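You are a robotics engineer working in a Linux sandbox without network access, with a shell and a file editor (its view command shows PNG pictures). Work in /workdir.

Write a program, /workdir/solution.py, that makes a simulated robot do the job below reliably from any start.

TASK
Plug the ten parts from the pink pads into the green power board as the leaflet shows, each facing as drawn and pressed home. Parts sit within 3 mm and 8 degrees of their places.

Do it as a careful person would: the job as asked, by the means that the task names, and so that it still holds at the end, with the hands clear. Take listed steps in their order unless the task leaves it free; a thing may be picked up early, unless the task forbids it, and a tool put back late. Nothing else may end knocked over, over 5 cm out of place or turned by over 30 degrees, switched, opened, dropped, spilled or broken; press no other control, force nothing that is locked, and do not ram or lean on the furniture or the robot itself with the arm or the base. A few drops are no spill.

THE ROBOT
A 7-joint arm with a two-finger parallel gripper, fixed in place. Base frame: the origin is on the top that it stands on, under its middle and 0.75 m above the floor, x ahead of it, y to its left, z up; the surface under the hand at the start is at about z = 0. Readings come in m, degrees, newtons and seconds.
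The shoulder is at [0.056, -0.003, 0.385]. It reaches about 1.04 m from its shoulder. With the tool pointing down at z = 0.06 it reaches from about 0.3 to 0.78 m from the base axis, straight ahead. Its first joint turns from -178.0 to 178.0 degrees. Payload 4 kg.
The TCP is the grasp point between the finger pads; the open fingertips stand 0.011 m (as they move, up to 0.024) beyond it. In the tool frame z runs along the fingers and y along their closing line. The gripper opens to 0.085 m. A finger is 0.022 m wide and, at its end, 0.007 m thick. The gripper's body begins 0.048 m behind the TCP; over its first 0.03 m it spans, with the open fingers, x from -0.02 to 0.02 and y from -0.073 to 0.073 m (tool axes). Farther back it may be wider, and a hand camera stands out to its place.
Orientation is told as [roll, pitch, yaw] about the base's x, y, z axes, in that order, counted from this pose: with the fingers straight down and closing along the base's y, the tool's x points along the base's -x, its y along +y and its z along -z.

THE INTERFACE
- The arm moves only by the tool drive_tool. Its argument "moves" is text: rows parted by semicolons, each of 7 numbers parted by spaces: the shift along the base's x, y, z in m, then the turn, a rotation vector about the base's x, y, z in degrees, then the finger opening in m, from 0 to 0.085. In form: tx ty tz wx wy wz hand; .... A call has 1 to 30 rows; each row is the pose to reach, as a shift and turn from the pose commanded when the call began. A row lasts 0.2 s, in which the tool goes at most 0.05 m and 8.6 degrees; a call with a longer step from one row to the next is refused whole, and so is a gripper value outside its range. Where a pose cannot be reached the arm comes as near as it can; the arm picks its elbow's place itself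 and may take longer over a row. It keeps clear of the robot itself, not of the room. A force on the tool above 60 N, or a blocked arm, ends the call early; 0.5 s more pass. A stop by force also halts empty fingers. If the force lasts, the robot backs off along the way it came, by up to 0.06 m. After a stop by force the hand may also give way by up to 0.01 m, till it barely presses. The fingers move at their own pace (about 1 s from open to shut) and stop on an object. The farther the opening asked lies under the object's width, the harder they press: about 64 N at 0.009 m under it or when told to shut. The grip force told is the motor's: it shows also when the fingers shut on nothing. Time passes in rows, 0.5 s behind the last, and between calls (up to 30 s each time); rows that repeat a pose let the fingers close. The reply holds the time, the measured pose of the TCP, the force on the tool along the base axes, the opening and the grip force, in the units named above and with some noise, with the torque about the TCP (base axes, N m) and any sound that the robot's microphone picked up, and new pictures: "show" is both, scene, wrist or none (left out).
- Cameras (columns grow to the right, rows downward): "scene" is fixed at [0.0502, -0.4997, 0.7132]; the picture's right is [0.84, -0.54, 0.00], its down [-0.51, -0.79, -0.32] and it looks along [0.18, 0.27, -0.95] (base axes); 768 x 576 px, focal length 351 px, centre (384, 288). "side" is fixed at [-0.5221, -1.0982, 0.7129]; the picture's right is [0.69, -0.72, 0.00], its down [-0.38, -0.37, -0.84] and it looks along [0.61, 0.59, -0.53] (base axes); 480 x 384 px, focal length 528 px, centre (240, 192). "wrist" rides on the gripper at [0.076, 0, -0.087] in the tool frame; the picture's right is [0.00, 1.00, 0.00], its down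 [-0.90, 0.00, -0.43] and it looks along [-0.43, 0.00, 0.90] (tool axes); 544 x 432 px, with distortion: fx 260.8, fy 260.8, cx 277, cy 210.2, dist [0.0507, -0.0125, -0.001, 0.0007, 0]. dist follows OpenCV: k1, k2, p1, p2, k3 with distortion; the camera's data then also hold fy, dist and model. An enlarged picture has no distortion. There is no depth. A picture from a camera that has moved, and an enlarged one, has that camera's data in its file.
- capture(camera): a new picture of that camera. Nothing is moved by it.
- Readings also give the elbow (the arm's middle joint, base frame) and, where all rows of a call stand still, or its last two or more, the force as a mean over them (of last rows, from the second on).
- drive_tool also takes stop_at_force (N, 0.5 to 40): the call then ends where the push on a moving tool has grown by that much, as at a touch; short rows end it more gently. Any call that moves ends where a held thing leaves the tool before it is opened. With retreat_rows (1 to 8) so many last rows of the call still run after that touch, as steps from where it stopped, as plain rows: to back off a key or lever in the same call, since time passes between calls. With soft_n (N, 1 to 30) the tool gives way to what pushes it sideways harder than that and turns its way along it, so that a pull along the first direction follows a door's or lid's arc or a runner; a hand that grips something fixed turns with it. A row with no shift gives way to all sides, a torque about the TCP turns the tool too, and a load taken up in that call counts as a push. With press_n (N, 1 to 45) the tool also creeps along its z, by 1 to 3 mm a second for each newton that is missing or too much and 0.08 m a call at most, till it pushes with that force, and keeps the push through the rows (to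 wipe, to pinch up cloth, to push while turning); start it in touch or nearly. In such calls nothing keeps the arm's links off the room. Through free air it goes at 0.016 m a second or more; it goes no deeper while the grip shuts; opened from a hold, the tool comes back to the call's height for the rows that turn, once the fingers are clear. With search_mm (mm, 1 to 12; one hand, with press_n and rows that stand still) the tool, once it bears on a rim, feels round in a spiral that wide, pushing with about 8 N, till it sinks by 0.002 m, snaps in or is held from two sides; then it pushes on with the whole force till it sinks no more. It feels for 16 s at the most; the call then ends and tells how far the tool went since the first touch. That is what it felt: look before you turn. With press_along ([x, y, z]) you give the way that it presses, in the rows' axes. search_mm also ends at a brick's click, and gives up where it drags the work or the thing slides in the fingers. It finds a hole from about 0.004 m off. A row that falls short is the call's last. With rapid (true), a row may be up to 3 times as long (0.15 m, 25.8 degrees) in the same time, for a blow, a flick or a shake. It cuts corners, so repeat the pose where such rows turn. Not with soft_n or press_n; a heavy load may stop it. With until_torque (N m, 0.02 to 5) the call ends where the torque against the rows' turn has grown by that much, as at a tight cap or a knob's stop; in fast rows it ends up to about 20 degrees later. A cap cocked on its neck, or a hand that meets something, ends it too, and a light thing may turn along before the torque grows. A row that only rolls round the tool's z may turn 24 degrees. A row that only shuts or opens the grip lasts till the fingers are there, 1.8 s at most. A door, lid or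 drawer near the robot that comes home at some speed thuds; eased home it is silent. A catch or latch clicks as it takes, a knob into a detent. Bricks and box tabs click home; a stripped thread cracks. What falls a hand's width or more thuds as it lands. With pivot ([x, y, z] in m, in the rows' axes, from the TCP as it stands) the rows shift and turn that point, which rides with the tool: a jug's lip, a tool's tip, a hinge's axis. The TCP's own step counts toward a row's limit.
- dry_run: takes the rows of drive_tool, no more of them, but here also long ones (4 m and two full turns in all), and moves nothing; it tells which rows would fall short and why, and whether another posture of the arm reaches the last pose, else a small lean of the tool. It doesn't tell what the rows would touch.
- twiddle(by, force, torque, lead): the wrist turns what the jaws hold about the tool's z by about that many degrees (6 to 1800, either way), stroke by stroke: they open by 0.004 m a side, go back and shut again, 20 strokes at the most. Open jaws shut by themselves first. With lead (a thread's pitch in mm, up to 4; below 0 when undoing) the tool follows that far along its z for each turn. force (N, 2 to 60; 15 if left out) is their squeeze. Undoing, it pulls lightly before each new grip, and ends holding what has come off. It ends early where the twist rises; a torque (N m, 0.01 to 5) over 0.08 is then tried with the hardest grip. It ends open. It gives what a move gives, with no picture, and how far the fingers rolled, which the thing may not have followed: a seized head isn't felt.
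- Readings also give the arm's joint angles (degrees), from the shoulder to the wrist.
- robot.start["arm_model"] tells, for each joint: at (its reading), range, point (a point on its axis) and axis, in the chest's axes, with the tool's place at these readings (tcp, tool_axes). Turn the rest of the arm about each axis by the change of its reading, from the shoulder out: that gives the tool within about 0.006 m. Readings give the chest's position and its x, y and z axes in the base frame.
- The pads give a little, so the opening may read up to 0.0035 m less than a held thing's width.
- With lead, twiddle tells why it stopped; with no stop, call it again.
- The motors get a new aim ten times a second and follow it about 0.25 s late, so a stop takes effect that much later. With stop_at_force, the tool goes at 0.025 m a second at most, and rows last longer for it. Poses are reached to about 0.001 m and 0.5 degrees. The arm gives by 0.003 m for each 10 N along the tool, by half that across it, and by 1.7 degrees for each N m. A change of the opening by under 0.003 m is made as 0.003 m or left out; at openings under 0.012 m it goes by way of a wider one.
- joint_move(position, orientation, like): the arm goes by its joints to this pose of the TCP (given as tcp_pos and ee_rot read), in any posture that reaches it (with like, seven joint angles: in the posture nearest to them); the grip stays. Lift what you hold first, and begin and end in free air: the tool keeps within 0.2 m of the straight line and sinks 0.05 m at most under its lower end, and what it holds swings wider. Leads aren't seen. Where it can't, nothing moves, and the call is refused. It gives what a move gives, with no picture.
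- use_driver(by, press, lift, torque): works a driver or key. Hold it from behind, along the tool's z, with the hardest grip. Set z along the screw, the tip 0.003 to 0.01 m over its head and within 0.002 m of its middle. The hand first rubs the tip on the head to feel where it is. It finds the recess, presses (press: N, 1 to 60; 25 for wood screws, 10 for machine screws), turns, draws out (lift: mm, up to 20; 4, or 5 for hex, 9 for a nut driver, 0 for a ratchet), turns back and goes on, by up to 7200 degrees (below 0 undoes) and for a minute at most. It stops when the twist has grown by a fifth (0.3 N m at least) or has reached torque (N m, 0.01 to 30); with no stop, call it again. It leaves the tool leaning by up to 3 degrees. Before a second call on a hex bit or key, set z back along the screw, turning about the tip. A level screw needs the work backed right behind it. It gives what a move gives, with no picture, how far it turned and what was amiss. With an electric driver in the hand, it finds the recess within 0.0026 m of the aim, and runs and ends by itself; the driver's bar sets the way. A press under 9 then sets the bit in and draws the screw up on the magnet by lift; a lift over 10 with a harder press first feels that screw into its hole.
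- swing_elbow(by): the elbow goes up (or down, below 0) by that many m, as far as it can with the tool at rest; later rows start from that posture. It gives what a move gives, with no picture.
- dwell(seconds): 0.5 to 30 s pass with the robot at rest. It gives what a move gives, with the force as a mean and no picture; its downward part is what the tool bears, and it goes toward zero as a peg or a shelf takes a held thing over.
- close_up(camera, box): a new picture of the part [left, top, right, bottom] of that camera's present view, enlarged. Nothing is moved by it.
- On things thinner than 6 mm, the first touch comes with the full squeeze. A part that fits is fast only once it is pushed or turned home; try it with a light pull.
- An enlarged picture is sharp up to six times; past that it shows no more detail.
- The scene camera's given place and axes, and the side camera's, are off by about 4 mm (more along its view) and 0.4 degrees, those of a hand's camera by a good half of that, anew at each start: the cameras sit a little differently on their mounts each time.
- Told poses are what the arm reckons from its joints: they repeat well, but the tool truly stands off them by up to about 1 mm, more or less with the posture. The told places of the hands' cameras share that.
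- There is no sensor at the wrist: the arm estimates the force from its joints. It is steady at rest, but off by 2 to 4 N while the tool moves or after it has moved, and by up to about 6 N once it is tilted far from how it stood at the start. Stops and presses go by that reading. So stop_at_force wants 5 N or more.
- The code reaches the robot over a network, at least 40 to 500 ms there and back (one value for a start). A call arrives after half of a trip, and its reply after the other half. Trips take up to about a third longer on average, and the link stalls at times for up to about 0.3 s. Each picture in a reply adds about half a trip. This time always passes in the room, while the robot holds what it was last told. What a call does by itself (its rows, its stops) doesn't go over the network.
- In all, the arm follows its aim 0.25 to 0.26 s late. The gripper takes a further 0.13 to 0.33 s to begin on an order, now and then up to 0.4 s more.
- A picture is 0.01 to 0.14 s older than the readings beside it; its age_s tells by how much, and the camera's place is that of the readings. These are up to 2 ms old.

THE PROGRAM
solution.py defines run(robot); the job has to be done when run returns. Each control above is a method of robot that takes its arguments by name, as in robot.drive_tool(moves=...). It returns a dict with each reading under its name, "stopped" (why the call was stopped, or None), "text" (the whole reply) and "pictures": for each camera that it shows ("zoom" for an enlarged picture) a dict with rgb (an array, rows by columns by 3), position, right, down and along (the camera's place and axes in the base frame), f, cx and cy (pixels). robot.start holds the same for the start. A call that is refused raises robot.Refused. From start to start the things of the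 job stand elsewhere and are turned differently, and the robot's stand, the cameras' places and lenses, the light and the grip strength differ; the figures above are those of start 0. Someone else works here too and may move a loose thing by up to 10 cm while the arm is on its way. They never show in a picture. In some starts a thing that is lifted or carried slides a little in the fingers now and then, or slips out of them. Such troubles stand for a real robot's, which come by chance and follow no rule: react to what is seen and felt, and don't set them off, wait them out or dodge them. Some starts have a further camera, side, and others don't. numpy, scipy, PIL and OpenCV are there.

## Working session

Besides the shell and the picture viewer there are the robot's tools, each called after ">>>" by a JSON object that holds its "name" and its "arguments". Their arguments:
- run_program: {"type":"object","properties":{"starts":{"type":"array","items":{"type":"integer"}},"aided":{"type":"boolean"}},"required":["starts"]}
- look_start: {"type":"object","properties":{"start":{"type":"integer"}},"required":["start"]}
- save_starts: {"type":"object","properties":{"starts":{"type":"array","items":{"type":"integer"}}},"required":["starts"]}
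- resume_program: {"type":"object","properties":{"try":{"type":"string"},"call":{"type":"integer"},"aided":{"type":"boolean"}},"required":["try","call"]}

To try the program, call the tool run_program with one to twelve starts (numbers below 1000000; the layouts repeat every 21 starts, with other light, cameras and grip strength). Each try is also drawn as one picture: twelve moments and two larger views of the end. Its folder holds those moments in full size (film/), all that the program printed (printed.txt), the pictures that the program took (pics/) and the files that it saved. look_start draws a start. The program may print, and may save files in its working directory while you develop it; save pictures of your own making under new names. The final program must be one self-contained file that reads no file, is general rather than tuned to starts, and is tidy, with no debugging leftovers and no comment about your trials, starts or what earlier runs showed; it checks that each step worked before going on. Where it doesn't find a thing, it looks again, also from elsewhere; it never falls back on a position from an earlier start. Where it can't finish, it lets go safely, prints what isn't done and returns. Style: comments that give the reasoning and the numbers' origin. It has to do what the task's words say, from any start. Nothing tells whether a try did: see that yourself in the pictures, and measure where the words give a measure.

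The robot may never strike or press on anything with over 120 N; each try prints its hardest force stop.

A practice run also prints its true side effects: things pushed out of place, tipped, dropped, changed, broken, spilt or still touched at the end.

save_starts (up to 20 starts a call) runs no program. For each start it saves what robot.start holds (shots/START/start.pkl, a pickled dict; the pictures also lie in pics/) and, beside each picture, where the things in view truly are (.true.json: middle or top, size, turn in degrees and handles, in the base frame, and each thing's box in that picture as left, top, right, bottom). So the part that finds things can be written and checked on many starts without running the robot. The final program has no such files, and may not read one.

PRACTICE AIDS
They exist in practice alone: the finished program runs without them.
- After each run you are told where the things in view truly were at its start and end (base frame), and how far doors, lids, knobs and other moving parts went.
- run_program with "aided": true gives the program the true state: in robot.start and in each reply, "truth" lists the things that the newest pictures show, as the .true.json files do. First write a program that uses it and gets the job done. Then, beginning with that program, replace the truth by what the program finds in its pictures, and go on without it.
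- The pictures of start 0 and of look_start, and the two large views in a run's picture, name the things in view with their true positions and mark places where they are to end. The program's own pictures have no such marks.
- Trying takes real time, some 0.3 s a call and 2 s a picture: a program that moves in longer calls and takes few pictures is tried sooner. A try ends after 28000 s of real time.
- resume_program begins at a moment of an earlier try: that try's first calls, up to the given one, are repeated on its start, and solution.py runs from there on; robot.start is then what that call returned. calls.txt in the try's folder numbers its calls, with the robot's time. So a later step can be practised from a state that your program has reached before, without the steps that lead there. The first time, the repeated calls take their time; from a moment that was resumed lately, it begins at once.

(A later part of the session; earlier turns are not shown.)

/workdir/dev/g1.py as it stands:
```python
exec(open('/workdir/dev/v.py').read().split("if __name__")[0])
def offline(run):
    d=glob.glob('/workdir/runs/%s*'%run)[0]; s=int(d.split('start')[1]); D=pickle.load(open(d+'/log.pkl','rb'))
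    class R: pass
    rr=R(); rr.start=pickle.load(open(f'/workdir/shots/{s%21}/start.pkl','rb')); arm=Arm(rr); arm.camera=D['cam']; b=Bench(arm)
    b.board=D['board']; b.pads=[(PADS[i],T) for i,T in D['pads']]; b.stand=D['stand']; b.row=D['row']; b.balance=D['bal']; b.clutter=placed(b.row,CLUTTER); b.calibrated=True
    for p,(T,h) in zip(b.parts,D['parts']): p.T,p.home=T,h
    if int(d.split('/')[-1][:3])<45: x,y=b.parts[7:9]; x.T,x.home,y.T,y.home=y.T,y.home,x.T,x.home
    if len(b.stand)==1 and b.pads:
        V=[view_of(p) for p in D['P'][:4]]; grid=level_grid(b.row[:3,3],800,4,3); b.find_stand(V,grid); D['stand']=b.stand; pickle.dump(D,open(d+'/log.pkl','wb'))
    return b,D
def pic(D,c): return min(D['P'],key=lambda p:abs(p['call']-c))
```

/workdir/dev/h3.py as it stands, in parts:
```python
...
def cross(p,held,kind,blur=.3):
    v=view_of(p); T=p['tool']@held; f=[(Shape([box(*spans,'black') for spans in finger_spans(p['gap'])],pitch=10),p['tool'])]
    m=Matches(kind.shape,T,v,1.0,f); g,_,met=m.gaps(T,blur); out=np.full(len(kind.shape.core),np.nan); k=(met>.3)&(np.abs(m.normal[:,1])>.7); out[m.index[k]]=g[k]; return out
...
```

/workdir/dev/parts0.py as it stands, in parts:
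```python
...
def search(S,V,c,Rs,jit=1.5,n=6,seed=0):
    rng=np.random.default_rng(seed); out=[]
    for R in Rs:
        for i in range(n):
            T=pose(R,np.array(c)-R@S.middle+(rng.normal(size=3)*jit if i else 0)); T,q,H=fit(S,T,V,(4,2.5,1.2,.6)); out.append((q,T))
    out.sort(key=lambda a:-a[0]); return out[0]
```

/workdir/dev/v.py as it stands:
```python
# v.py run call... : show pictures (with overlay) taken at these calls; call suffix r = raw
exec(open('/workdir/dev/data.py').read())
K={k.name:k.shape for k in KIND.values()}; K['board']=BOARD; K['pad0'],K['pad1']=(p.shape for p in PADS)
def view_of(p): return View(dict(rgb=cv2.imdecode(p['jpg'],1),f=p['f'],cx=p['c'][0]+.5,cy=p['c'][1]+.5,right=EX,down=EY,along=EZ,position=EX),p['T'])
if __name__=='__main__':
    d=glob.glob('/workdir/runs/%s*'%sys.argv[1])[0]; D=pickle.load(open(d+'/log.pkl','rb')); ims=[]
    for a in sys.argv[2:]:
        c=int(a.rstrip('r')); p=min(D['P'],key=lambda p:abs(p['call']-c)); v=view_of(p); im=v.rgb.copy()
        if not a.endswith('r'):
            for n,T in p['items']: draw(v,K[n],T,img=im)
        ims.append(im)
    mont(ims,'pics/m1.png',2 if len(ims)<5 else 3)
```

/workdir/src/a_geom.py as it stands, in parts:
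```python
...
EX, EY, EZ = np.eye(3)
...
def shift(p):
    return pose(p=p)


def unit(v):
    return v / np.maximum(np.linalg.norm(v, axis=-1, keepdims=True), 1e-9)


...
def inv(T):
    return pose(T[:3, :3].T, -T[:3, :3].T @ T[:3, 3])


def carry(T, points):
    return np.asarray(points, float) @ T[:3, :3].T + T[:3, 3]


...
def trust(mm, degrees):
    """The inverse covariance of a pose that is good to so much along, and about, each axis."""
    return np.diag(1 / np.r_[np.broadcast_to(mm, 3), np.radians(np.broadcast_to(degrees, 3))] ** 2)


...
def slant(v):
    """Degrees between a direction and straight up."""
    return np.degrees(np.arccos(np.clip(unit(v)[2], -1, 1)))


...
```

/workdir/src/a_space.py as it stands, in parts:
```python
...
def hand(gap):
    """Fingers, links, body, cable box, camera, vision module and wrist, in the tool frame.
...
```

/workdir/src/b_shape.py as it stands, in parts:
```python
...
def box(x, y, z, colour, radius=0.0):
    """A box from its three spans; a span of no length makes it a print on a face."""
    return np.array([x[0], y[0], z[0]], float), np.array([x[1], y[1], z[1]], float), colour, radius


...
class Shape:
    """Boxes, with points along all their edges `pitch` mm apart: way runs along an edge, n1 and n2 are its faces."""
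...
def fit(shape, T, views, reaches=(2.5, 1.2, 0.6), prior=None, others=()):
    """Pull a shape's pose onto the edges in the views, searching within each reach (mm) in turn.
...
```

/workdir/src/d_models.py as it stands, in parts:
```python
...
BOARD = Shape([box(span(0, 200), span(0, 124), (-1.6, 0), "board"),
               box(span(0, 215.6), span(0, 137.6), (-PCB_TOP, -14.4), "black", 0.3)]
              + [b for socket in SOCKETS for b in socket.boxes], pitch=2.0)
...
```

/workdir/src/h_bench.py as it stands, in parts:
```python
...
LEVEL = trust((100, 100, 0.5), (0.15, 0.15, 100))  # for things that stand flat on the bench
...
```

```bash
cd /workdir && python - <<'E'
import glob,re
n=0
for d in sorted(glob.glob('runs/04[7-9]_*')+glob.glob('runs/05*_*')):
    try: L=open(d+'/log.txt').read().split('\n')
    except: continue
    for i,l in enumerate(L):
        if 'PUSH' in l:
            n+=1
            if not l.endswith('SNAP'):
                hs=[float(x) for x in re.findall(r'(-?\d+\.\d)@',l)]
                if min(hs)<2:
                    print(d[5:],re.sub(r' \([A-Z0-9 ]*\)','',l)[:260]); print('      ',[re.sub(r'  +',' ',x)[:50] for x in L[i+1:i+4]])
print(n)
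E
grep -n "plug_length\|topples" src/d_models.py
```

```text
048_start252 [457]   PUSH red fuse (0.1,0.3)7.0@1 5.9@5 5.6@8 5.7@14 5.6@18 5.6@22 5.6@28 5.5@32 5.5@38 5.4@42 5.3@45 2.9@46 1.0@46 -3.6@42 -3.6@1 no 42
       ['[458] held [0.3,0.3,-4.1] [0.0,-2.0,0.2] 0.67 grip', '[460] STUCK', '[462] grip 25.1 -> 25.6 0N F [-0.5,-0.7,0.5]']
048_start256 [296]   PUSH driver (0.4,0.5)6.1@2 6.2@7 6.1@12 5.3@17 5.0@19 4.6@23 3.8@26 3.3@30 3.0@35 2.6@39 2.2@44 1.9@47 2.7@2 no 47
       ['[296] !! watch_part Slipped the driver (DRIVE A) i', '[297] grip 17.0 -> 17.2 0N F [0.8,0.3,3.8]', '[299] insert done']
048_start256 [1084]   PUSH blue fuse (0.2,0.3)5.9@1 4.8@3 4.5@7 4.5@12 4.6@17 4.3@20 4.4@26 4.2@30 4.2@34 3.1@38 0.9@40 -0.8@41 -1.9@43 -3.4@46 -3.4@3 no 46
       ['[1085] held [0.4,0.7,-5.9] [0.5,-6.6,-0.2] 0.71 gr', '[1088] board [-0.2,1.8,0.2] 0.67', '[1089] held [0.3,0.9,-6.0] [0.7,-7.2,-0.4] 0.69 gr']
050_start265 [114]   PUSH controller (0.7,-0.2)6.4@2 5.2@7 5.2@10 5.1@17 5.0@22 [1/5.0] 4.7@27 [1/4.8] 3.4@31 [2/4.0] 0.3@27 [4/2.7] 2.0@33 [4/2.5] 0.7@33 [4/2.7] -0.1@33 [5/2.7] 2.7@2 no 33
       ['[115] held [0.1,0.7,-8.2] [-5.4,0.4,2.6] 0.62 grip', '[116] grip 51.7 -> 51.7 0N F [-0.4,-0.4,0.4]', '[118] insert done']
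051_start275 [479]   PUSH red fuse (0.1,-1.0)6.1@-0 3.2@-0 1.1@0 -0.2@3 -0.3@7 -0.3@13 -0.4@17 -0.5@23 [1/-0.5] -0.5@27 [1/-0.5] -0.5@31 [1/-0.5] -0.6@35 [1/-0.6] -0.9@41 [2/-0.9] -2.3@42 [2/-2.3] -2.3@47 [2/-2.3] -2.4@51 [2/-2.4] -2.4@2 no 51
       ['[480] held [-2.0,0.1,-1.8] [0.2,-9.7,-0.3] 0.72 gr', '[482] STUCK', '[484] grip 25.1 -> 25.2 0N F [-1.0,-4.1,0.7]']
051_start276 [475]   PUSH relay (-0.4,0.3)7.3@-0 5.1@0 3.4@2 3.4@8 3.4@12 3.4@18 3.4@22 [0/3.4] 3.4@27 [0/3.4] 3.2@33 [1/3.2] 3.2@37 [1/3.2] 3.2@40 [1/3.2] 2.0@43 [1/2.0] 0.4@44 [1/2.1] 0.8@47 [1/0.8] 0.4@0 no 47
       ['[476] held [2.6,0.3,6.3] [0.3,8.3,0.3] 0.58 grip 2', '[479] board [-0.0,-0.7,0.2] 0.69', '[480] held [2.6,0.3,6.3] [0.2,8.5,0.3] 0.63 grip 2']
051_start276 [503]   PUSH relay (0.2,0.1)7.6@-0 5.3@-0 3.1@-0 0.5@-1 0.4@4 0.5@10 0.5@14 0.5@20 [0/0.5] 0.4@24 [1/0.4] 0.6@28 [1/0.6] 0.6@35 [1/0.6] 0.5@39 [1/0.5] 0.6@43 [1/0.6] -0.2@48 [1/-0.2] -0.4@1 no 48
       ['[504] held [2.7,0.4,6.3] [0.2,8.4,0.4] 0.59 grip 2', '[507] board [-0.2,-0.5,0.3] 0.68', '[508] held [2.7,0.4,6.4] [0.2,8.5,0.3] 0.58 grip 2']
051_start276 [534]   PUSH relay (0.1,0.5)6.9@1 4.8@0 3.0@0 0.0@2 -0.5@6 -0.5@10 -0.5@14 -0.5@20 [0/-0.5] -0.4@25 [1/-0.4] -0.4@30 [0/-0.4] -0.5@36 [1/-0.5] -0.5@40 [1/-0.5] -0.5@42 [1/-0.5] -0.6@49 [1/-0.6] -0.7@1 no 49
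       ['[535] held [2.7,0.4,6.3] [0.1,8.4,0.4] 0.58 grip 2', '[538] board [-0.2,-0.1,-0.4] 0.73', '[539] held [2.7,0.4,6.3] [0.1,8.4,0.4] 0.59 grip 2']
051_start276 [562]   PUSH relay (-0.2,-0.6)7.4@1 5.1@2 3.1@2 0.3@1 -0.2@5 -0.2@10 -0.2@14 -0.2@20 [0/-0.2] -0.3@24 [1/-0.3] -0.2@29 [1/-0.2] -0.2@35 [1/-0.2] -0.2@39 [1/-0.2] -0.2@43 [1/-0.2] -0.2@49 [1/-0.2] -0.4@1 no 49
       ['[563] held [2.7,0.4,6.3] [0.2,8.3,0.4] 0.56 grip 2', '[566] board [-0.2,-0.7,0.3] 0.68', '[567] held [2.7,0.4,6.4] [0.1,8.5,0.5] 0.58 grip 2']
051_start276 [590]   PUSH relay (-0.8,0.3)7.4@2 5.4@2 2.6@1 1.6@5 1.5@9 1.6@16 1.6@20 1.5@25 [1/1.2] 1.3@30 [1/1.3] 1.2@35 [1/1.2] 1.2@39 [1/1.2] 1.2@45 [2/1.2] 0.7@48 [2/0.6] 0.5@2 no 48
       ['[591] held [2.7,0.2,6.9] [0.3,8.9,0.3] 0.59 grip 2', '[594] board [-0.1,-0.2,-0.1] 0.68', '[595] held [2.8,0.2,6.9] [0.3,8.8,0.3] 0.58 grip 2']
051_start276 [618]   PUSH relay (0.8,0.0)7.1@1 5.1@0 2.5@1 1.0@3 1.0@8 1.1@13 1.0@19 1.0@23 [1/1.0] 1.0@28 [1/1.0] 0.9@34 [1/0.9] 0.9@37 [1/0.9] 0.7@41 [1/0.7] 0.5@45 [1/0.5] -0.2@50 [1/0.6] 0.6@5 no 50
       ['[619] held [2.9,0.2,6.0] [-0.4,8.6,1.1] 0.63 grip ', '[622] board [0.1,-0.0,0.1] 0.70', '[623] held [2.9,0.2,6.0] [-0.4,8.6,1.1] 0.61 grip ']
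051_start276 [651]   PUSH relay (0.1,2.1)7.0@1 4.9@2 2.6@2 0.3@3 0.3@7 0.3@13 0.3@18 0.2@22 [0/0.2] 0.2@28 [1/0.2] 0.3@33 [1/0.3] 0.2@37 [1/0.2] 0.2@42 [1/0.2] 0.2@46 [1/0.2] 0.2@50 [2/0.2] -0.0@4 no 50
       ['[652] held [2.9,0.2,6.0] [-0.4,8.6,1.1] 0.63 grip ', '[655] board [-0.2,-0.3,-0.3] 0.73', '[656] held [2.9,0.2,6.0] [-0.4,8.6,1.0] 0.63 grip ']
051_start276 [684]   PUSH relay (-0.2,-1.5)7.5@1 5.3@1 2.4@1 0.3@1 0.3@6 0.4@12 0.3@17 0.3@21 [0/0.3] 0.2@27 [1/0.2] 0.1@31 [1/0.1] -0.0@36 [1/-0.0] -0.1@42 [1/-0.1] -0.2@46 [1/-0.2] -0.3@50 [4/-0.2] -0.5@4 no 50
       ['[685] held [2.9,0.3,6.1] [0.2,8.6,0.6] 0.57 grip 2', '[687] !! insert Mishap the pins of the relay (RELA', '[692] held [2.9,0.2,6.1] [0.1,8.7,0.7] 0.60 grip 2']
051_start278 [631]   PUSH blue fuse (0.2,-0.2)7.1@2 6.2@5 5.8@9 5.5@13 5.4@18 5.4@22 [1/5.4] 5.0@26 [1/5.0] 4.8@32 [1/4.7] 4.5@36 [1/4.5] 4.1@29 [0/4.2] -0.9@35 [1/-0.7] -0.7@39 [1/-0.7] -0.8@45 [1/-0.8] -2.7@46 [1/-2.1] -2.5@49 [2/-2.3] -2.3@1 no 49
       ['[632] held [-1.4,0.1,-1.3] [-0.1,2.0,0.2] 0.55 gri', '[634] STUCK', '[636] grip 25.1 -> 25.7 0N F [-1.8,-1.7,-0.1]']
051_start278 [661]   PUSH blue fuse (1.3,0.2)-0.0@9 -0.1@13 -0.2@17 -0.3@21 -0.3@27 -0.4@31 -0.5@35 -0.8@39 -0.9@46 -0.9@49 -0.3@2 no 49
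       ['[663] press done', '[668] inspect blue fuse (15 A) True 0.77/0.79 [73.', '[669] pad 0.72 [-0.4,-0.2,-0.3]']
052_start295 [488]   PUSH radio (-0.0,-0.0)5.3@0 2.9@0 0.4@0 -0.0@4 -0.0@11 -0.0@14 -0.0@21 [1/0.1] 0.1@25 [1/0.1] 0.1@32 [1/0.1] -0.0@36 [1/-0.0] -0.0@40 [1/-0.0] -0.0@47 [1/-0.1] -0.1@0 no 47
       ['[489] held [-0.1,0.7,0.2] [0.3,-0.2,0.2] 0.40 grip', '[492] board [0.4,-0.1,0.3] 0.59', '[493] held [-0.1,-0.2,0.2] [1.3,-0.1,0.9] 0.37 gri']
052_start295 [514]   PUSH radio (-0.2,-0.2)5.4@0 2.5@1 0.1@0 -0.4@4 -0.5@10 -0.5@16 -0.4@19 -0.4@26 [1/-0.4] -0.4@30 [1/-0.4] -0.4@37 [1/-0.4] -0.4@41 [1/-0.4] -0.4@45 [1/-0.4] -0.3@52 [1/-0.3] -0.2@0 no 52
       ['[515] held [-0.1,0.6,0.2] [0.4,-0.3,0.3] 0.40 grip', '[518] board [0.3,-0.4,-0.2] 0.57', '[519] held [-0.1,0.7,0.2] [0.4,-0.3,0.1] 0.39 grip']
052_start299 [155]   PUSH display (-0.1,-0.6)6.4@1 5.3@6 4.9@10 4.5@15 3.3@18 2.6@24 [1/2.6] 2.1@30 [1/2.2] -0.6@26 [1/-0.6] -0.6@31 [1/-0.6] -0.7@40 [1/-0.6] -0.8@48 [1/-0.8] -0.8@-0 no 48
       ['[156] held [-0.7,0.0,-0.1] [-0.2,-1.3,-0.3] 0.66 g', '[158] STUCK', '[160] grip 40.0 -> 40.4 0N F [0.7,0.2,-0.7]']
052_start299 [184]   PUSH display (0.1,-0.1)0.2@13 -0.0@17 -0.0@23 -0.0@28 -0.1@36 -0.1@41 -0.2@48 0.1@0 no 48
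       ['[186] press done', '[191] inspect display (DISPLAY) True 0.32/0.73 [42', '[191] pad 0.86 [-2.2,-149.8,30.6]']
052_start302 [696]   PUSH relay (-0.0,-0.2)7.9@0 6.9@5 6.1@9 5.9@14 5.7@18 5.3@22 [1/5.4] 5.2@26 [1/5.3] 5.1@30 [1/5.1] 4.1@26 [1/4.2] -0.7@29 [1/-0.7] -0.7@36 [1/-0.7] -0.7@40 [1/-0.7] -0.7@43 [1/-0.7] -0.7@50 [1/-0.7] -0.7@0 no 50
       ['[697] held [-0.1,0.0,1.8] [0.1,0.8,-0.0] 0.68 grip', '[699] STUCK', '[701] grip 27.7 -> 27.6 0N F [-0.7,-0.9,-0.7]']
052_start302 [729]   PUSH relay (1.5,0.3)0.4@12 0.4@16 0.3@20 0.1@26 -0.3@32 -0.4@36 -0.4@40 -0.5@46 -0.5@50 -0.4@2 no 50
       ['[731] press done', '[736] inspect relay (RELAY 2) True 0.62/0.77 [-17.', '[736] pad 0.56 [-75.0,191.2,30.6]']
057_start324 [492]   PUSH red fuse (0.5,-0.6)6.8@2 5.7@5 5.3@7 5.3@13 5.4@16 5.4@20 [0/5.4] 5.3@26 [0/5.3] 5.3@30 [0/5.3] 5.3@34 [0/5.3] -0.8@29 [1/-0.5] -0.6@33 [1/-0.6] -0.5@38 [1/-0.5] -0.5@42 [1/-0.5] -0.5@46 [1/-0.5] -0.4@51 [1/-0.4] -0.3@-0 no 51
       ['[493] held [0.1,-0.1,-0.3] [-0.3,-0.5,-0.3] 0.55 g', '[495] STUCK', '[497] grip 11.2 -> 10.8 0N F [0.3,-0.5,-1.0]']
057_start324 [521]   PUSH red fuse (0.5,0.0)0.5@9 0.5@13 0.3@19 0.3@23 0.2@27 -0.3@31 -0.4@37 -0.4@42 -0.5@45 -0.5@51 0.1@2 no 51
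       ['[523] press done', '[528] inspect red fuse (10 A) True 0.78/0.76 [105.', '[528] pad 0.76 [60.8,133.6,30.8]']
057_start325 [851]   PUSH terminal plug (0.4,0.7)7.0@2 6.4@6 6.3@10 6.3@16 6.2@20 6.2@24 [2/6.2] -0.2@17 -0.2@21 [2/-0.2] -0.3@26 [2/-0.3] -0.3@31 [2/-0.3] -0.3@35 [2/-0.3] -0.4@38 [2/-0.5] -0.9@40 [1/-0.9] -3.7@41 [1/-3.6] -3.6@3 no 41
       ['[852] held [-0.2,0.5,-0.1] [0.3,-1.4,0.1] 0.62 gri', '[855] board [-0.4,-0.9,5.1] 0.41', '[856] held [-0.1,0.5,-0.1] [0.2,-1.1,0.1] 0.49 gri']
057_start341 [489]   PUSH red fuse (0.3,-0.1)7.0@2 6.0@6 5.0@10 4.9@13 4.9@19 4.8@22 [1/4.8] 4.6@26 [0/4.6] 4.5@31 [0/4.5] 2.2@33 [0/2.1] 2.1@38 [1/2.1] 2.0@41 [0/2.6] -1.3@40 [0/-1.3] -1.2@44 [0/-1.2] -1.4@48 [0/-1.4] -1.3@2 no 48
       ['[490] held [-0.3,-0.9,-0.5] [-0.7,-0.0,0.0] 0.69 g', '[493] board [-0.3,2.0,9.7] 0.51', '[494] held [-0.3,-0.9,-0.4] [-0.6,0.5,-0.0] 0.71 g']
057_start341 [510]   PUSH red fuse (0.8,0.2)5.9@2 4.0@2 1.5@2 -0.8@2 -3.6@2 no 2
       ['[511] held [-0.3,-0.9,-0.4] [-0.7,0.3,0.0] 0.74 gr', '[513] STUCK', '[515] grip 25.1 -> 25.5 0N F [-1.1,0.4,0.4]']
057_start341 [571]   PUSH red fuse (2.0,0.2)0.7@10 0.3@14 0.1@18 -0.0@24 -0.0@28 -0.1@32 -0.1@36 -0.2@42 -0.2@46 -0.4@52 0.1@2 no 52
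       ['[573] press done', '[578] inspect red fuse (10 A) True 0.79/0.73 [112.', '[578] pad 0.73 [58.9,127.9,30.7]']
816
26:        self.plug_length = -self.shape.lo[:, 2].min()
34:        self.topples = self.solids[-1, 4, 1] < 1  # with its pins in one line, it stands only when it is home
```

```bash
cd /workdir && cat src/d_models.py | sed -n 1,165p
```

```text
# ----------------------------------------------------------------------------
# The things of the job. All sizes are measured from enlarged pictures.
# ----------------------------------------------------------------------------

PITCH = 2.54  # of the pin headers
PCB_TOP, PAD_TOP, SEAT_TOP = 22.0, 6.0, 17.0  # above the bench


def pin_row(count, y):
    return [box(span(0, count * PITCH), span(y, 2.5), (0, 2.5), "black", 0.1)] + [
        box(span((i - (count - 1) / 2) * PITCH, 0.64), span(y, 0.64), (-6, 0), "gold") for i in range(count)]


class Kind:
    """A kind of part, in the axes that it has on the board and from the face that meets its socket.

    holds are the blocks that the fingers may close on, each with its axis and a cost. Gripping along
    the length is best: the part cannot tip on its pins, and the camera sees its broad side. crown
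    is where a finger presses it home; tells are the colours by which it is first noticed.
    """

    def __init__(self, name, boxes, holds, crown, tells, reversible=False):
        self.name, self.shape, self.crown, self.tells = name, Shape(boxes), np.array(crown, float), tells
        self.holds = [(axis, np.array(block, float), cost) for axis, block, cost in holds]
        self.turns = [np.eye(4), pose(turn(EZ, 180))][:1 + reversible]
        self.plug_length = -self.shape.lo[:, 2].min()
        self.radius = np.linalg.norm(self.shape.size) / 2
        volumes = (self.shape.hi - self.shape.lo).prod(1)
        self.body = volumes @ (self.shape.hi + self.shape.lo) / 2 / volumes.sum()  # about its centre of mass
        # For clearances, all the pins count as one block.
        lo, hi = self.shape.lo[self.shape.solid], self.shape.hi[self.shape.solid]
        pins = hi[:, 2] <= 0
        self.solids = solids(*np.dstack([lo[~pins], hi[~pins]]), np.c_[lo[pins].min(0), hi[pins].max(0)])
        self.topples = self.solids[-1, 4, 1] < 1  # with its pins in one line, it stands only when it is home


CONTROLLER = Kind("controller", pin_row(15, 7.62) + pin_row(15, -7.62) + [
    box((-22, 22), (-9, 9), (2.5, 4.1), "navy", 0.2),
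    box((-23.6, -15.5), (-4.55, 4.55), (4.1, 8.0), "yellow", 0.6),
    box((-13.5, -10.5), (-2, 2), (4.1, 6.1), "white", 0.1),
    box((-8.5, -3.5), (-2.5, 2.5), (4.1, 5.1), "black", 0.1),
    box((-0.5, 16.5), (-6, 6), (4.1, 7.0), "metal", 0.2)],
    holds=[(0, ((-23.7, 22), (-4, 4), (2.5, 4.1)), 0), (0, ((-22, 22), (-9, 9), (2.5, 4.1)), 2),
           (1, ((-21, 21), (-9, 9), (0, 4.1)), 3)],
    crown=(1, 0, 7), tells=("navy", "yellow"))

DISPLAY = Kind("display", pin_row(7, 11.5) + pin_row(4, -11.5) + [
    box((-17, 17), (-14, 14), (2.5, 4.1), "white", 0.2),
    box((-15.5, 15.5), (-12, 8), (4.1, 8.0), "black", 0.3),
    box((-9, 9), (9.3, 12.75), (4.1, 5.25), "yellow", 0.2)],
    holds=[(0, ((-17, 17), (-14, 14), (2.5, 4.1)), 0), (1, ((-17, 17), (-14, 14), (2.5, 4.1)), 0.5)],
    crown=(0, 0, 8), tells=("black", "white", "yellow"))

DRIVER = Kind("driver", pin_row(8, 6.35) + pin_row(8, -6.35) + [
    box((-10.2, 10.2), (-7.8, 7.8), (2.5, 4.1), "purple", 0.2),
    box((-9.9, -5.4), (-4.5, 4.5), (4.1, 7.6), "yellow", 0.4)] + [
    box((-3.5, 7.5), span(2.57 * i, 1.05), (4.1, 14.9), "metal") for i in range(-2, 3)],
    holds=[(1, ((-3.5, 7.5), (-5.7, 5.7), (4.1, 14.9)), 0), (0, ((-3.5, 7.5), (-5.7, 5.7), (4.1, 14.9)), 0.3),
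           (0, ((-10.2, 10.2), (-7.8, 7.8), (0, 4.1)), 0.3), (1, ((-8, 8), (-7.8, 7.8), (0, 4.1)), 0.5)],
    crown=(2, 0, 14.9), tells=("purple", "yellow"))

RADIO = Kind("radio", pin_row(6, 0) + [
    box((-10, 10), (0, 1.6), (2.5, 32.7), "teal", 0.2),
    box((-7.55, 7.55), (-3, 0), (6.3, 21.2), "metal", 0.2)],
    holds=[(0, ((-10, 10), (0, 1.6), (8, 28)), 0), (1, ((-7.5, 7.5), (-3, 1.6), (6.3, 21.2)), 2),
           (0, ((-7.55, 7.55), (-3, 0), (6.3, 21.2)), 3)],
    crown=(0, 0.8, 32.7), tells=("teal",))

RELAY = Kind("relay", [
    box((-10.85, 10.85), (-7.4, 7.4), (0, 24), "black", 0.7),
    box((-10.5, -6.4), (-7.62, 7.62), (13.8, 24.1), "white", 0.1),
    box((-6.4, -5.2), (-5.5, 5.5), (24, 24), "white"),
    box((-5.2, 9.5), (-4, 4), (24, 24), "text")] + [
    box(span(-7, 0.85), span(y, 3.7), (-8.1, 0), "metal") for y in (-3, 3)] + [
    box(span(x, 3.7), span(0, 0.85), (-8.1, 0), "metal") for x in (1, 6)],
    holds=[(1, ((-8, 8), (-7.5, 7.5), (3, 21)), 0), (0, ((-10.85, 10.85), (-5, 5), (3, 21)), 0),
           (2, ((-7, 7), (-2, 2), (-8, 24)), 3)],
    crown=(0, 0, 24), tells=("black", "white"))


def fuse(colour):
    return Kind(f"{colour} fuse", [
        box((-9.27, 9.27), (-1.9, 1.9), (0, 10), colour, 0.4),
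        box((-9.55, 9.55), (-2.6, 2.6), (10, 12.6), colour, 0.4)] + [
        box(span(x, 5.3), span(0, 0.65), (-6.5, 0), "metal") for x in (-4.65, 4.65)],
        holds=[(0, ((-9.55, 9.55), (-2, 2), (3, 12.5)), 0), (1, ((-7, 7), (-2.6, 2.6), (3, 12.5)), 3),
               (2, ((-7, 7), (-0.4, 0.4), (-6.3, 12.5)), 3)],
        crown=(0, 0, 12.5), tells=(colour,), reversible=True)


BLUE_FUSE, RED_FUSE = fuse("blue"), fuse("red")

PLUG = Kind("terminal plug", [
    box((-10.45, 10.45), (-6.45, 6.45), (0, 15), "green", 0.6),
    box((-9.5, 9.5), (-3, 3), (-7, 0), "green", 0.3)] + [
    box(span(x, 3.2), (-6.45, -6.45), span(6, 3.2), "black") for x in (-7.5, -2.5, 2.5, 7.5)] + [
    box((-9, 9), (-1.6, 1.6), (15, 15), "text")],
    holds=[(0, ((-10.4, 10.4), (-5, 5), (2, 14)), 0), (1, ((-8, 8), (-6.5, 6.5), (2, 14)), 0),
           (2, ((-7, 7), (-3, 3), (-7, 15)), 1)],
    crown=(0, 0, 15), tells=("green",))


class Socket:
    """A place on the board, in the board's axes: x to the reader's right, y away, z up from the PCB."""

    def __init__(self, label, kind, x, y, outline, boxes, tint="board"):
        self.label, self.kind = label, kind
        self.home = shift((x, y, max(hi[2] for _, hi, _, _ in boxes)))
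        (w, h), line = np.subtract(outline, (0.2, 0.35)), 0.7
        boxes = boxes + [box(span(0, w + line), span(0, h + line), (0, 0), "white"),
                         box(span(0, w - line), span(0, h - line), (0, 0), tint)]
        self.boxes = [(lo + (x, y, 0), hi + (x, y, 0), *rest) for lo, hi, *rest in boxes]


def headers(*rows):
    return [box(span(0, count * PITCH + 0.9), span(y, 3.25), (0, 8.5), "black", 0.1) for count, y in rows]


RELAY_BASE = [box(span(0, 22.2), span(0, 15.1), (0, 9), "grey", 0.5),
              box(span(-7, 1.5), span(0, 11), (9, 9), "black"), box(span(3.5, 10), span(0, 1.5), (9, 9), "black")]
FUSE_HOLDER = [box(span(0, 20), span(0, 6.2), (0, 9), "black", 0.3)] + [
    box(span(x, 6.9), span(0, 1.85), (9, 9), "yellow") for x in (-4.6, 4.6)]
WELL = [b for s in (1, -1) for b in (box(span(0, 19.5), span(4.05 * s, 1.6), (0, 9), "green", 0.1),
                                     box(span(10.55 * s, 1.6), span(0, 9.7), (0, 9), "green", 0.1))]

# In the leaflet's order; the fuses share a step. The parts' axes are chosen so that each faces as drawn
# when they match the board's: yellow and white ends to the left, the display's yellow strip away from
# the reader, the radio's shield and the plug's wire holes towards the reader.
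SOCKETS = [Socket("MCU", CONTROLLER, -62, 30, (48, 23), headers((15, 7.62), (15, -7.62))),
           Socket("DISPLAY", DISPLAY, -62, -28, (38, 32), headers((7, 11.5), (4, -11.5))),
           Socket("DRIVE A", DRIVER, -8, 32, (26, 21), headers((8, 6.35), (8, -6.35))),
           Socket("DRIVE B", DRIVER, -8, -28, (26, 21), headers((8, 6.35), (8, -6.35))),
           Socket("RADIO", RADIO, 34, 44, (24, 10), headers((6, 0))),
           Socket("RELAY 1", RELAY, 34, 2, (26, 19), RELAY_BASE),
           Socket("RELAY 2", RELAY, 34, -40, (26, 19), RELAY_BASE),
           Socket("10 A", RED_FUSE, 78, 42, (26, 12), FUSE_HOLDER, "red"),
           Socket("15 A", BLUE_FUSE, 78, 4, (26, 12), FUSE_HOLDER, "blue"),
           Socket("POWER", PLUG, 78, -40, (26, 15), WELL)]

BOARD = Shape([box(span(0, 200), span(0, 124), (-1.6, 0), "board"),
               box(span(0, 215.6), span(0, 137.6), (-PCB_TOP, -14.4), "black", 0.3)]
              + [b for socket in SOCKETS for b in socket.boxes], pitch=2.0)


class Pad:
    """A pink pad. Each seat is a block that holds one part upright: its kind, place and turn."""

    SEAT_SIZES = {CONTROLLER: (41, 18.5), DISPLAY: (24, 27.1), DRIVER: (22, 16.9), RADIO: (18.2, 6.6),
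                  RELAY: (22, 15), BLUE_FUSE: (20, 5.8), RED_FUSE: (20, 5.8), PLUG: (24, 10.9)}

    def __init__(self, *seats):
        self.seats = [(kind, pose(turn(EZ, yaw), (x, y, SEAT_TOP))) for kind, x, y, yaw in seats]
        boxes = [box(span(0, 150), span(0, 160), (0, PAD_TOP), "pink", 0.3)]
        for kind, T in self.seats:
            w, h = np.abs(T[:2, :2]) @ self.SEAT_SIZES[kind]
            boxes.append(box(span(T[0, 3], w), span(T[1, 3], h), (PAD_TOP, SEAT_TOP), "pink", 0.2))
            if kind is RADIO:  # it would topple without the prop under its shield
                boxes.append(box(span(T[0, 3], 15), span(T[1, 3] - 2.25, 2.1), (SEAT_TOP, SEAT_TOP + 6.3), "pink"))
        self.shape = Shape(boxes, pitch=1.5)


PADS = [Pad((CONTROLLER, -32.4, 52.1, 0), (DISPLAY, 42.1, 48.1, 90), (DRIVER, -42, -2, 90),
            (DRIVER, 42.2, -8, 0), (RADIO, 0, -55.3, 0)),
        Pad((RELAY, -42.2, 50.3, 0), (RELAY, 42.2, 50.3, 90), (BLUE_FUSE, -42.1, -3.9, 90),
            (RED_FUSE, 42.1, -3.9, 0), (PLUG, 0, -55.1, 0))]
```

```bash
cd /workdir && sed -n 95,227p src/b_shape.py
```

```text
        shown = f1 | f2 | ~self.solid[self.owner]
        shown[shown] = ~self.hides(eye, points[shown], self.owner[shown])
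        return points, shown


class View:
    """One picture, undistorted, with its camera's pose T (right, down, along)."""

    def __init__(self, picture, T=None):
        self.rgb, self.f = np.ascontiguousarray(picture["rgb"], np.uint8), picture["f"]
        self.centre = np.array([picture["cx"], picture["cy"]]) - 0.5
        if picture.get("dist") is not None:
            K = np.array([[self.f, 0, self.centre[0]], [0, self.f, self.centre[1]], [0, 0, 1]])
            self.rgb = cv2.undistort(self.rgb, K, np.array(picture["dist"], float))
        axes = np.array([picture[k] for k in ("right", "down", "along")], float).T
        self.T = pose(squared_up(axes), 1000 * np.array(picture["position"], float)) if T is None else T
        self.size = np.array(self.rgb.shape[1::-1])
        # Colour gradients as a tensor, relative to the brightness so that shaded edges count too.
        soft = cv2.GaussianBlur(self.rgb.astype(np.float32), (0, 0), 1.0)
        level = cv2.GaussianBlur(soft.mean(2), (0, 0), 2.0)[..., None] + 40
        gx, gy = (cv2.Sobel(soft, cv2.CV_32F, a, 1 - a, scale=1 / 8) / level for a in (1, 0))
        self.tensor = np.dstack([(gx * gx).sum(2), (gx * gy).sum(2), (gy * gy).sum(2)])
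        self.slope = np.dstack([gx.sum(2), gy.sum(2)])

    def project(self, points):
        c = carry(inv(self.T), points)
        return self.f * c[..., :2] / np.maximum(c[..., 2:], 1) + self.centre

    def rays(self, pixels):
        flat = (np.asarray(pixels, float) - self.centre) / self.f
        return np.concatenate([flat, np.ones_like(flat[..., :1])], -1) @ self.T[:3, :3].T

    def on_level(self, pixels, z):
        rays = self.rays(pixels)
        return self.T[:3, 3] + rays * (z - self.T[2, 3]) / np.minimum(rays[..., 2:], -1e-3)

    def inside(self, pixels, border=0):
        return ((pixels >= border) & (pixels <= self.size - 1 - border)).all(-1)


def sample(image, pixels):
    return cv2.remap(image, np.float32(pixels), None, cv2.INTER_LINEAR)


class Matches:
    """For each visible edge point of a shape, the picture's four best edges along its normal."""

    def __init__(self, shape, T, view, reach, others=()):
        eye = view.T[:3, 3]
        points, shown = shape.edges(carry(inv(T), eye))
        world = carry(T, points)
        shown &= view.inside(view.project(world), 4)
        for other, where in others:
            back = inv(where)
            shown[shown] = ~other.hides(carry(back, eye), carry(back, world[shown]))
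        self.view, self.index = view, np.flatnonzero(shown)
        self.points, world = points[shown], world[shown]
        self.pixels = view.project(world)
        self.grain = np.maximum(carry(inv(view.T), world)[:, 2], 1) / view.f  # mm per pixel
        along = view.project(world + shape.way[shown] @ T[:3, :3].T) - self.pixels
        # Foreshortened edges crowd their points; weigh them by their length in the picture.
        self.length = np.minimum(np.linalg.norm(along, axis=1) * self.grain, 1)
        along = unit(along)
        self.normal = along[:, ::-1] * [1, -1]
        self.offset = self.strength = np.zeros((0, 4))
        if not len(world):
            return
        most = int(np.clip(reach / np.median(self.grain), 4, 40))
        steps = np.arange(-most - 1, most + 2)
        line = self.pixels[:, None] + steps[:, None] * self.normal[:, None]
        J = sum(sample(view.tensor, line + s * along[:, None]) for s in (-2, 0, 2)) / 3
        nx, ny = self.normal[:, :1], self.normal[:, 1:]
        across = J[..., 0] * nx * nx + 2 * J[..., 1] * nx * ny + J[..., 2] * ny * ny
        # Edges that run more than about 25 degrees off the expected way cancel out here.
        value = np.sqrt(np.maximum(across - 4 * (J[..., 0] + J[..., 2] - across), 0))
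        outward = view.project(world + 0.1 * (shape.n1 + shape.n2)[shown] @ T[:3, :3].T) - self.pixels
        rise = self.normal * (-shape.tone[shown] * (outward * self.normal).sum(1))[:, None]
        value *= (sample(view.slope, line) * rise[:, None]).sum(2) >= 0
        a, b, c = value[:, :-2], value[:, 1:-1], value[:, 2:]
        peak = np.where((b > a) & (b >= c), b, 0)
        place = steps[1:-1] + np.clip((c - a) / (2 * np.maximum(2 * b - a - c, 1e-9)), -0.5, 0.5)
        strength = peak ** 2 / (peak ** 2 + 0.025 ** 2)  # camera grain stays under 0.01
        best = np.argsort(-strength * (1 - 0.5 * np.abs(place) / most), axis=1)[:, :4]
        self.offset = np.take_along_axis(place, best, 1)
        self.strength = np.take_along_axis(strength, best, 1)

    def gaps(self, T, blur):
        """Gap (mm) from each point to its likely edge, its weight, and how well an edge is met."""
        moved = ((self.view.project(carry(T, self.points)) - self.pixels) * self.normal).sum(1)
        gap = (self.offset - moved[:, None]) * self.grain[:, None]
        blur = np.maximum(blur, 0.8 * self.grain)[:, None]
        near = self.strength * np.exp(-0.5 * (gap / blur) ** 2)
        total = near.sum(1)
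        return ((near * gap).sum(1) / (total + 1e-9), self.length * total / (total + 0.25),
                near.max(1, initial=0))

    def slopes(self, T):
        """How each point moves along its normal (mm) as T is nudged."""
        arm = self.points @ T[:3, :3].T
        c = carry(inv(self.view.T), arm + T[:3, 3])
        pull = np.c_[self.normal, -(self.normal * c[:, :2]).sum(1) / c[:, 2]] @ self.view.T[:3, :3].T
        return np.c_[pull, np.cross(arm, pull)]


def fit(shape, T, views, reaches=(2.5, 1.2, 0.6), prior=None, others=()):
    """Pull a shape's pose onto the edges in the views, searching within each reach (mm) in turn.

    prior is a pose and its 6 x 6 inverse covariance. Returns the pose and the share of the visible
    edges that were met.
    """
    # The tool stands off its told pose differently in each posture, so each of several views may slip.
    slips, give = np.zeros((len(views), 3)), 0.3 if len(views) > 1 else 0.01
    stiffness = np.diag([0.3] * 3 + [30] * 3 + [give ** -2] * slips.size)  # the first six only damp
    for reach in reaches:
        found = [Matches(shape, shift(slip) @ T, view, reach, others) for view, slip in zip(views, slips)]
        for blur in reach * np.array([0.5, 0.4, 0.3, 0.25, 0.2]):
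            H, g = stiffness.copy(), np.r_[np.zeros(6), -slips.ravel() / give ** 2]
            for m, slip, own in zip(found, slips, np.eye(len(views))):
                gap, weight, _ = m.gaps(shift(slip) @ T, blur)
                J = m.slopes(T)
                J = np.c_[J, np.kron(own, J[:, :3])]
                # Neighbouring points err alike, so each counts as if it were good to 0.3 mm only.
                H += J.T * weight @ J / 0.3 ** 2
                g += J.T @ (weight * gap) / 0.3 ** 2
            if prior is not None:
                H[:6, :6] += prior[1]
                g[:6] += prior[1] @ difference(prior[0], T)
            step = np.linalg.solve(H, g)
            T, slips = nudged(T, step[:6]), slips + step[6:].reshape(-1, 3)
    met = sum((m.gaps(shift(slip) @ T, 0.2)[2] * m.length).sum() for m, slip in zip(found, slips))
    return T, met / (sum(m.length.sum() for m in found) + 5)
```

```bash
cd /workdir && cat > dev/c1.py <<'E'
exec(open('/workdir/dev/g1.py').read())
import re
out=[]
for d in sorted(glob.glob('runs/05[0-7]_*')):
    run=d[5:]
    try: b,D=offline(run); L=open(d+'/log.txt').read()
    except Exception as e: continue
    P=D['P']; stuck={int(x) for x in re.findall(r'\[(\d+)\] STUCK',L)}
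    pushes=[int(x) for x in re.findall(r'\[(\d+)\]\s+PUSH.* no \d+\n',L)]
    for c in pushes:
        i=[k for k,p in enumerate(P) if p['call']==c+3 and p['tag']=='' and P[k-1]['call']==c+1]
        if not i: continue
        i=i[0]; p,h=P[i],P[i-1]
        if not h['items']: continue
        where=[T for q in P[:i] for n,T in q['items'] if n=='board'][-1]
        name,Th=h['items'][0]; held=inv(h['tool'])@Th; pins=Th[:3,3]; v=view_of(p)
        fingers=[box(*np.c_[m-hf,m+hf],"black") for *_,m,hf in hand(p['gap'])[:6]]
        homes=[(n,T) for q in P[:i] if q['tag']=='home' for n,T in q['items']]
        others=[(Shape(fingers,pitch=50),p['tool']),(K[name],p['tool']@held)]+[(K[n],T) for n,T in homes]
        height=p['tool'][2,3]-h['tool'][2,3]
        S0,stayed=fit(BOARD,where,[v],(4,2,1),(where,LEVEL),others)
        now,share=max((fit(BOARD,S,[v],(8,4,2,1),(S,trust(3,6)),others) for S in (where,shift(.8*height*EZ)@where)),key=lambda f:f[1])
        sight=unit((pins-v.T[:3,3])*[1,1,0]); d0=carry(S0@inv(where),pins)-pins; d1=carry(now@inv(where),pins)-pins
        ang=lambda d: np.cross(np.cross(unit(pins-v.T[:3,3]),d),unit(pins-v.T[:3,3]))@unit(np.cross(np.cross(unit(pins-v.T[:3,3]),EZ),unit(pins-v.T[:3,3])))/np.linalg.norm(np.cross(unit(pins-v.T[:3,3]),EZ))
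        print(run[:3],run[-3:],c,name[:8].ljust(8),'STUCK' if c+3 in stuck else '     ','h%.1f'%height,'stay %.2f app %.1f'%(stayed,ang(d0)),'| free %.2f dz %.1f app %.1f tilt %.1f'%(share,d1[2],ang(d1),slant(now[:3,2])),flush=True)
E
timeout 560 python dev/c1.py > tmp/c1.txt; wc -l tmp/c1.txt; awk '{print}' tmp/c1.txt | sort -k1,1 | awk '/STUCK/ || ($0 ~ /app/)' | python -c "
import sys,re
for l in sys.stdin:
    a=[float(x) for x in re.findall(r'app (-?[\d.]+)',l)]; dz=float(re.search(r'dz (-?[\d.]+)',l)[1])
    if 'STUCK' in l or max(map(abs,a))>2 or abs(dz)>3: print(l,end='')
"
```

```text
88 tmp/c1.txt
051 275 783 terminal       h9.3 stay 0.50 app -2.0 | free 0.50 dz 0.3 app -2.1 tilt 0.6
051 275 821 terminal       h8.8 stay 0.44 app 2.0 | free 0.44 dz -0.5 app 2.6 tilt 0.3
051 276 503 relay          h16.0 stay 0.62 app 2.5 | free 0.62 dz 0.2 app 2.6 tilt 0.4
051 276 562 relay          h15.5 stay 0.61 app 2.7 | free 0.61 dz 0.2 app 2.6 tilt 0.3
051 276 651 relay          h15.5 stay 0.66 app 2.9 | free 0.66 dz -0.5 app 3.1 tilt 0.3
057 325 851 terminal       h12.9 stay 0.42 app 2.4 | free 0.50 dz 11.7 app 1.5 tilt 4.1
057 341 489 red fuse       h11.9 stay 0.52 app 9.3 | free 0.63 dz 11.4 app 9.4 tilt 4.1
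```

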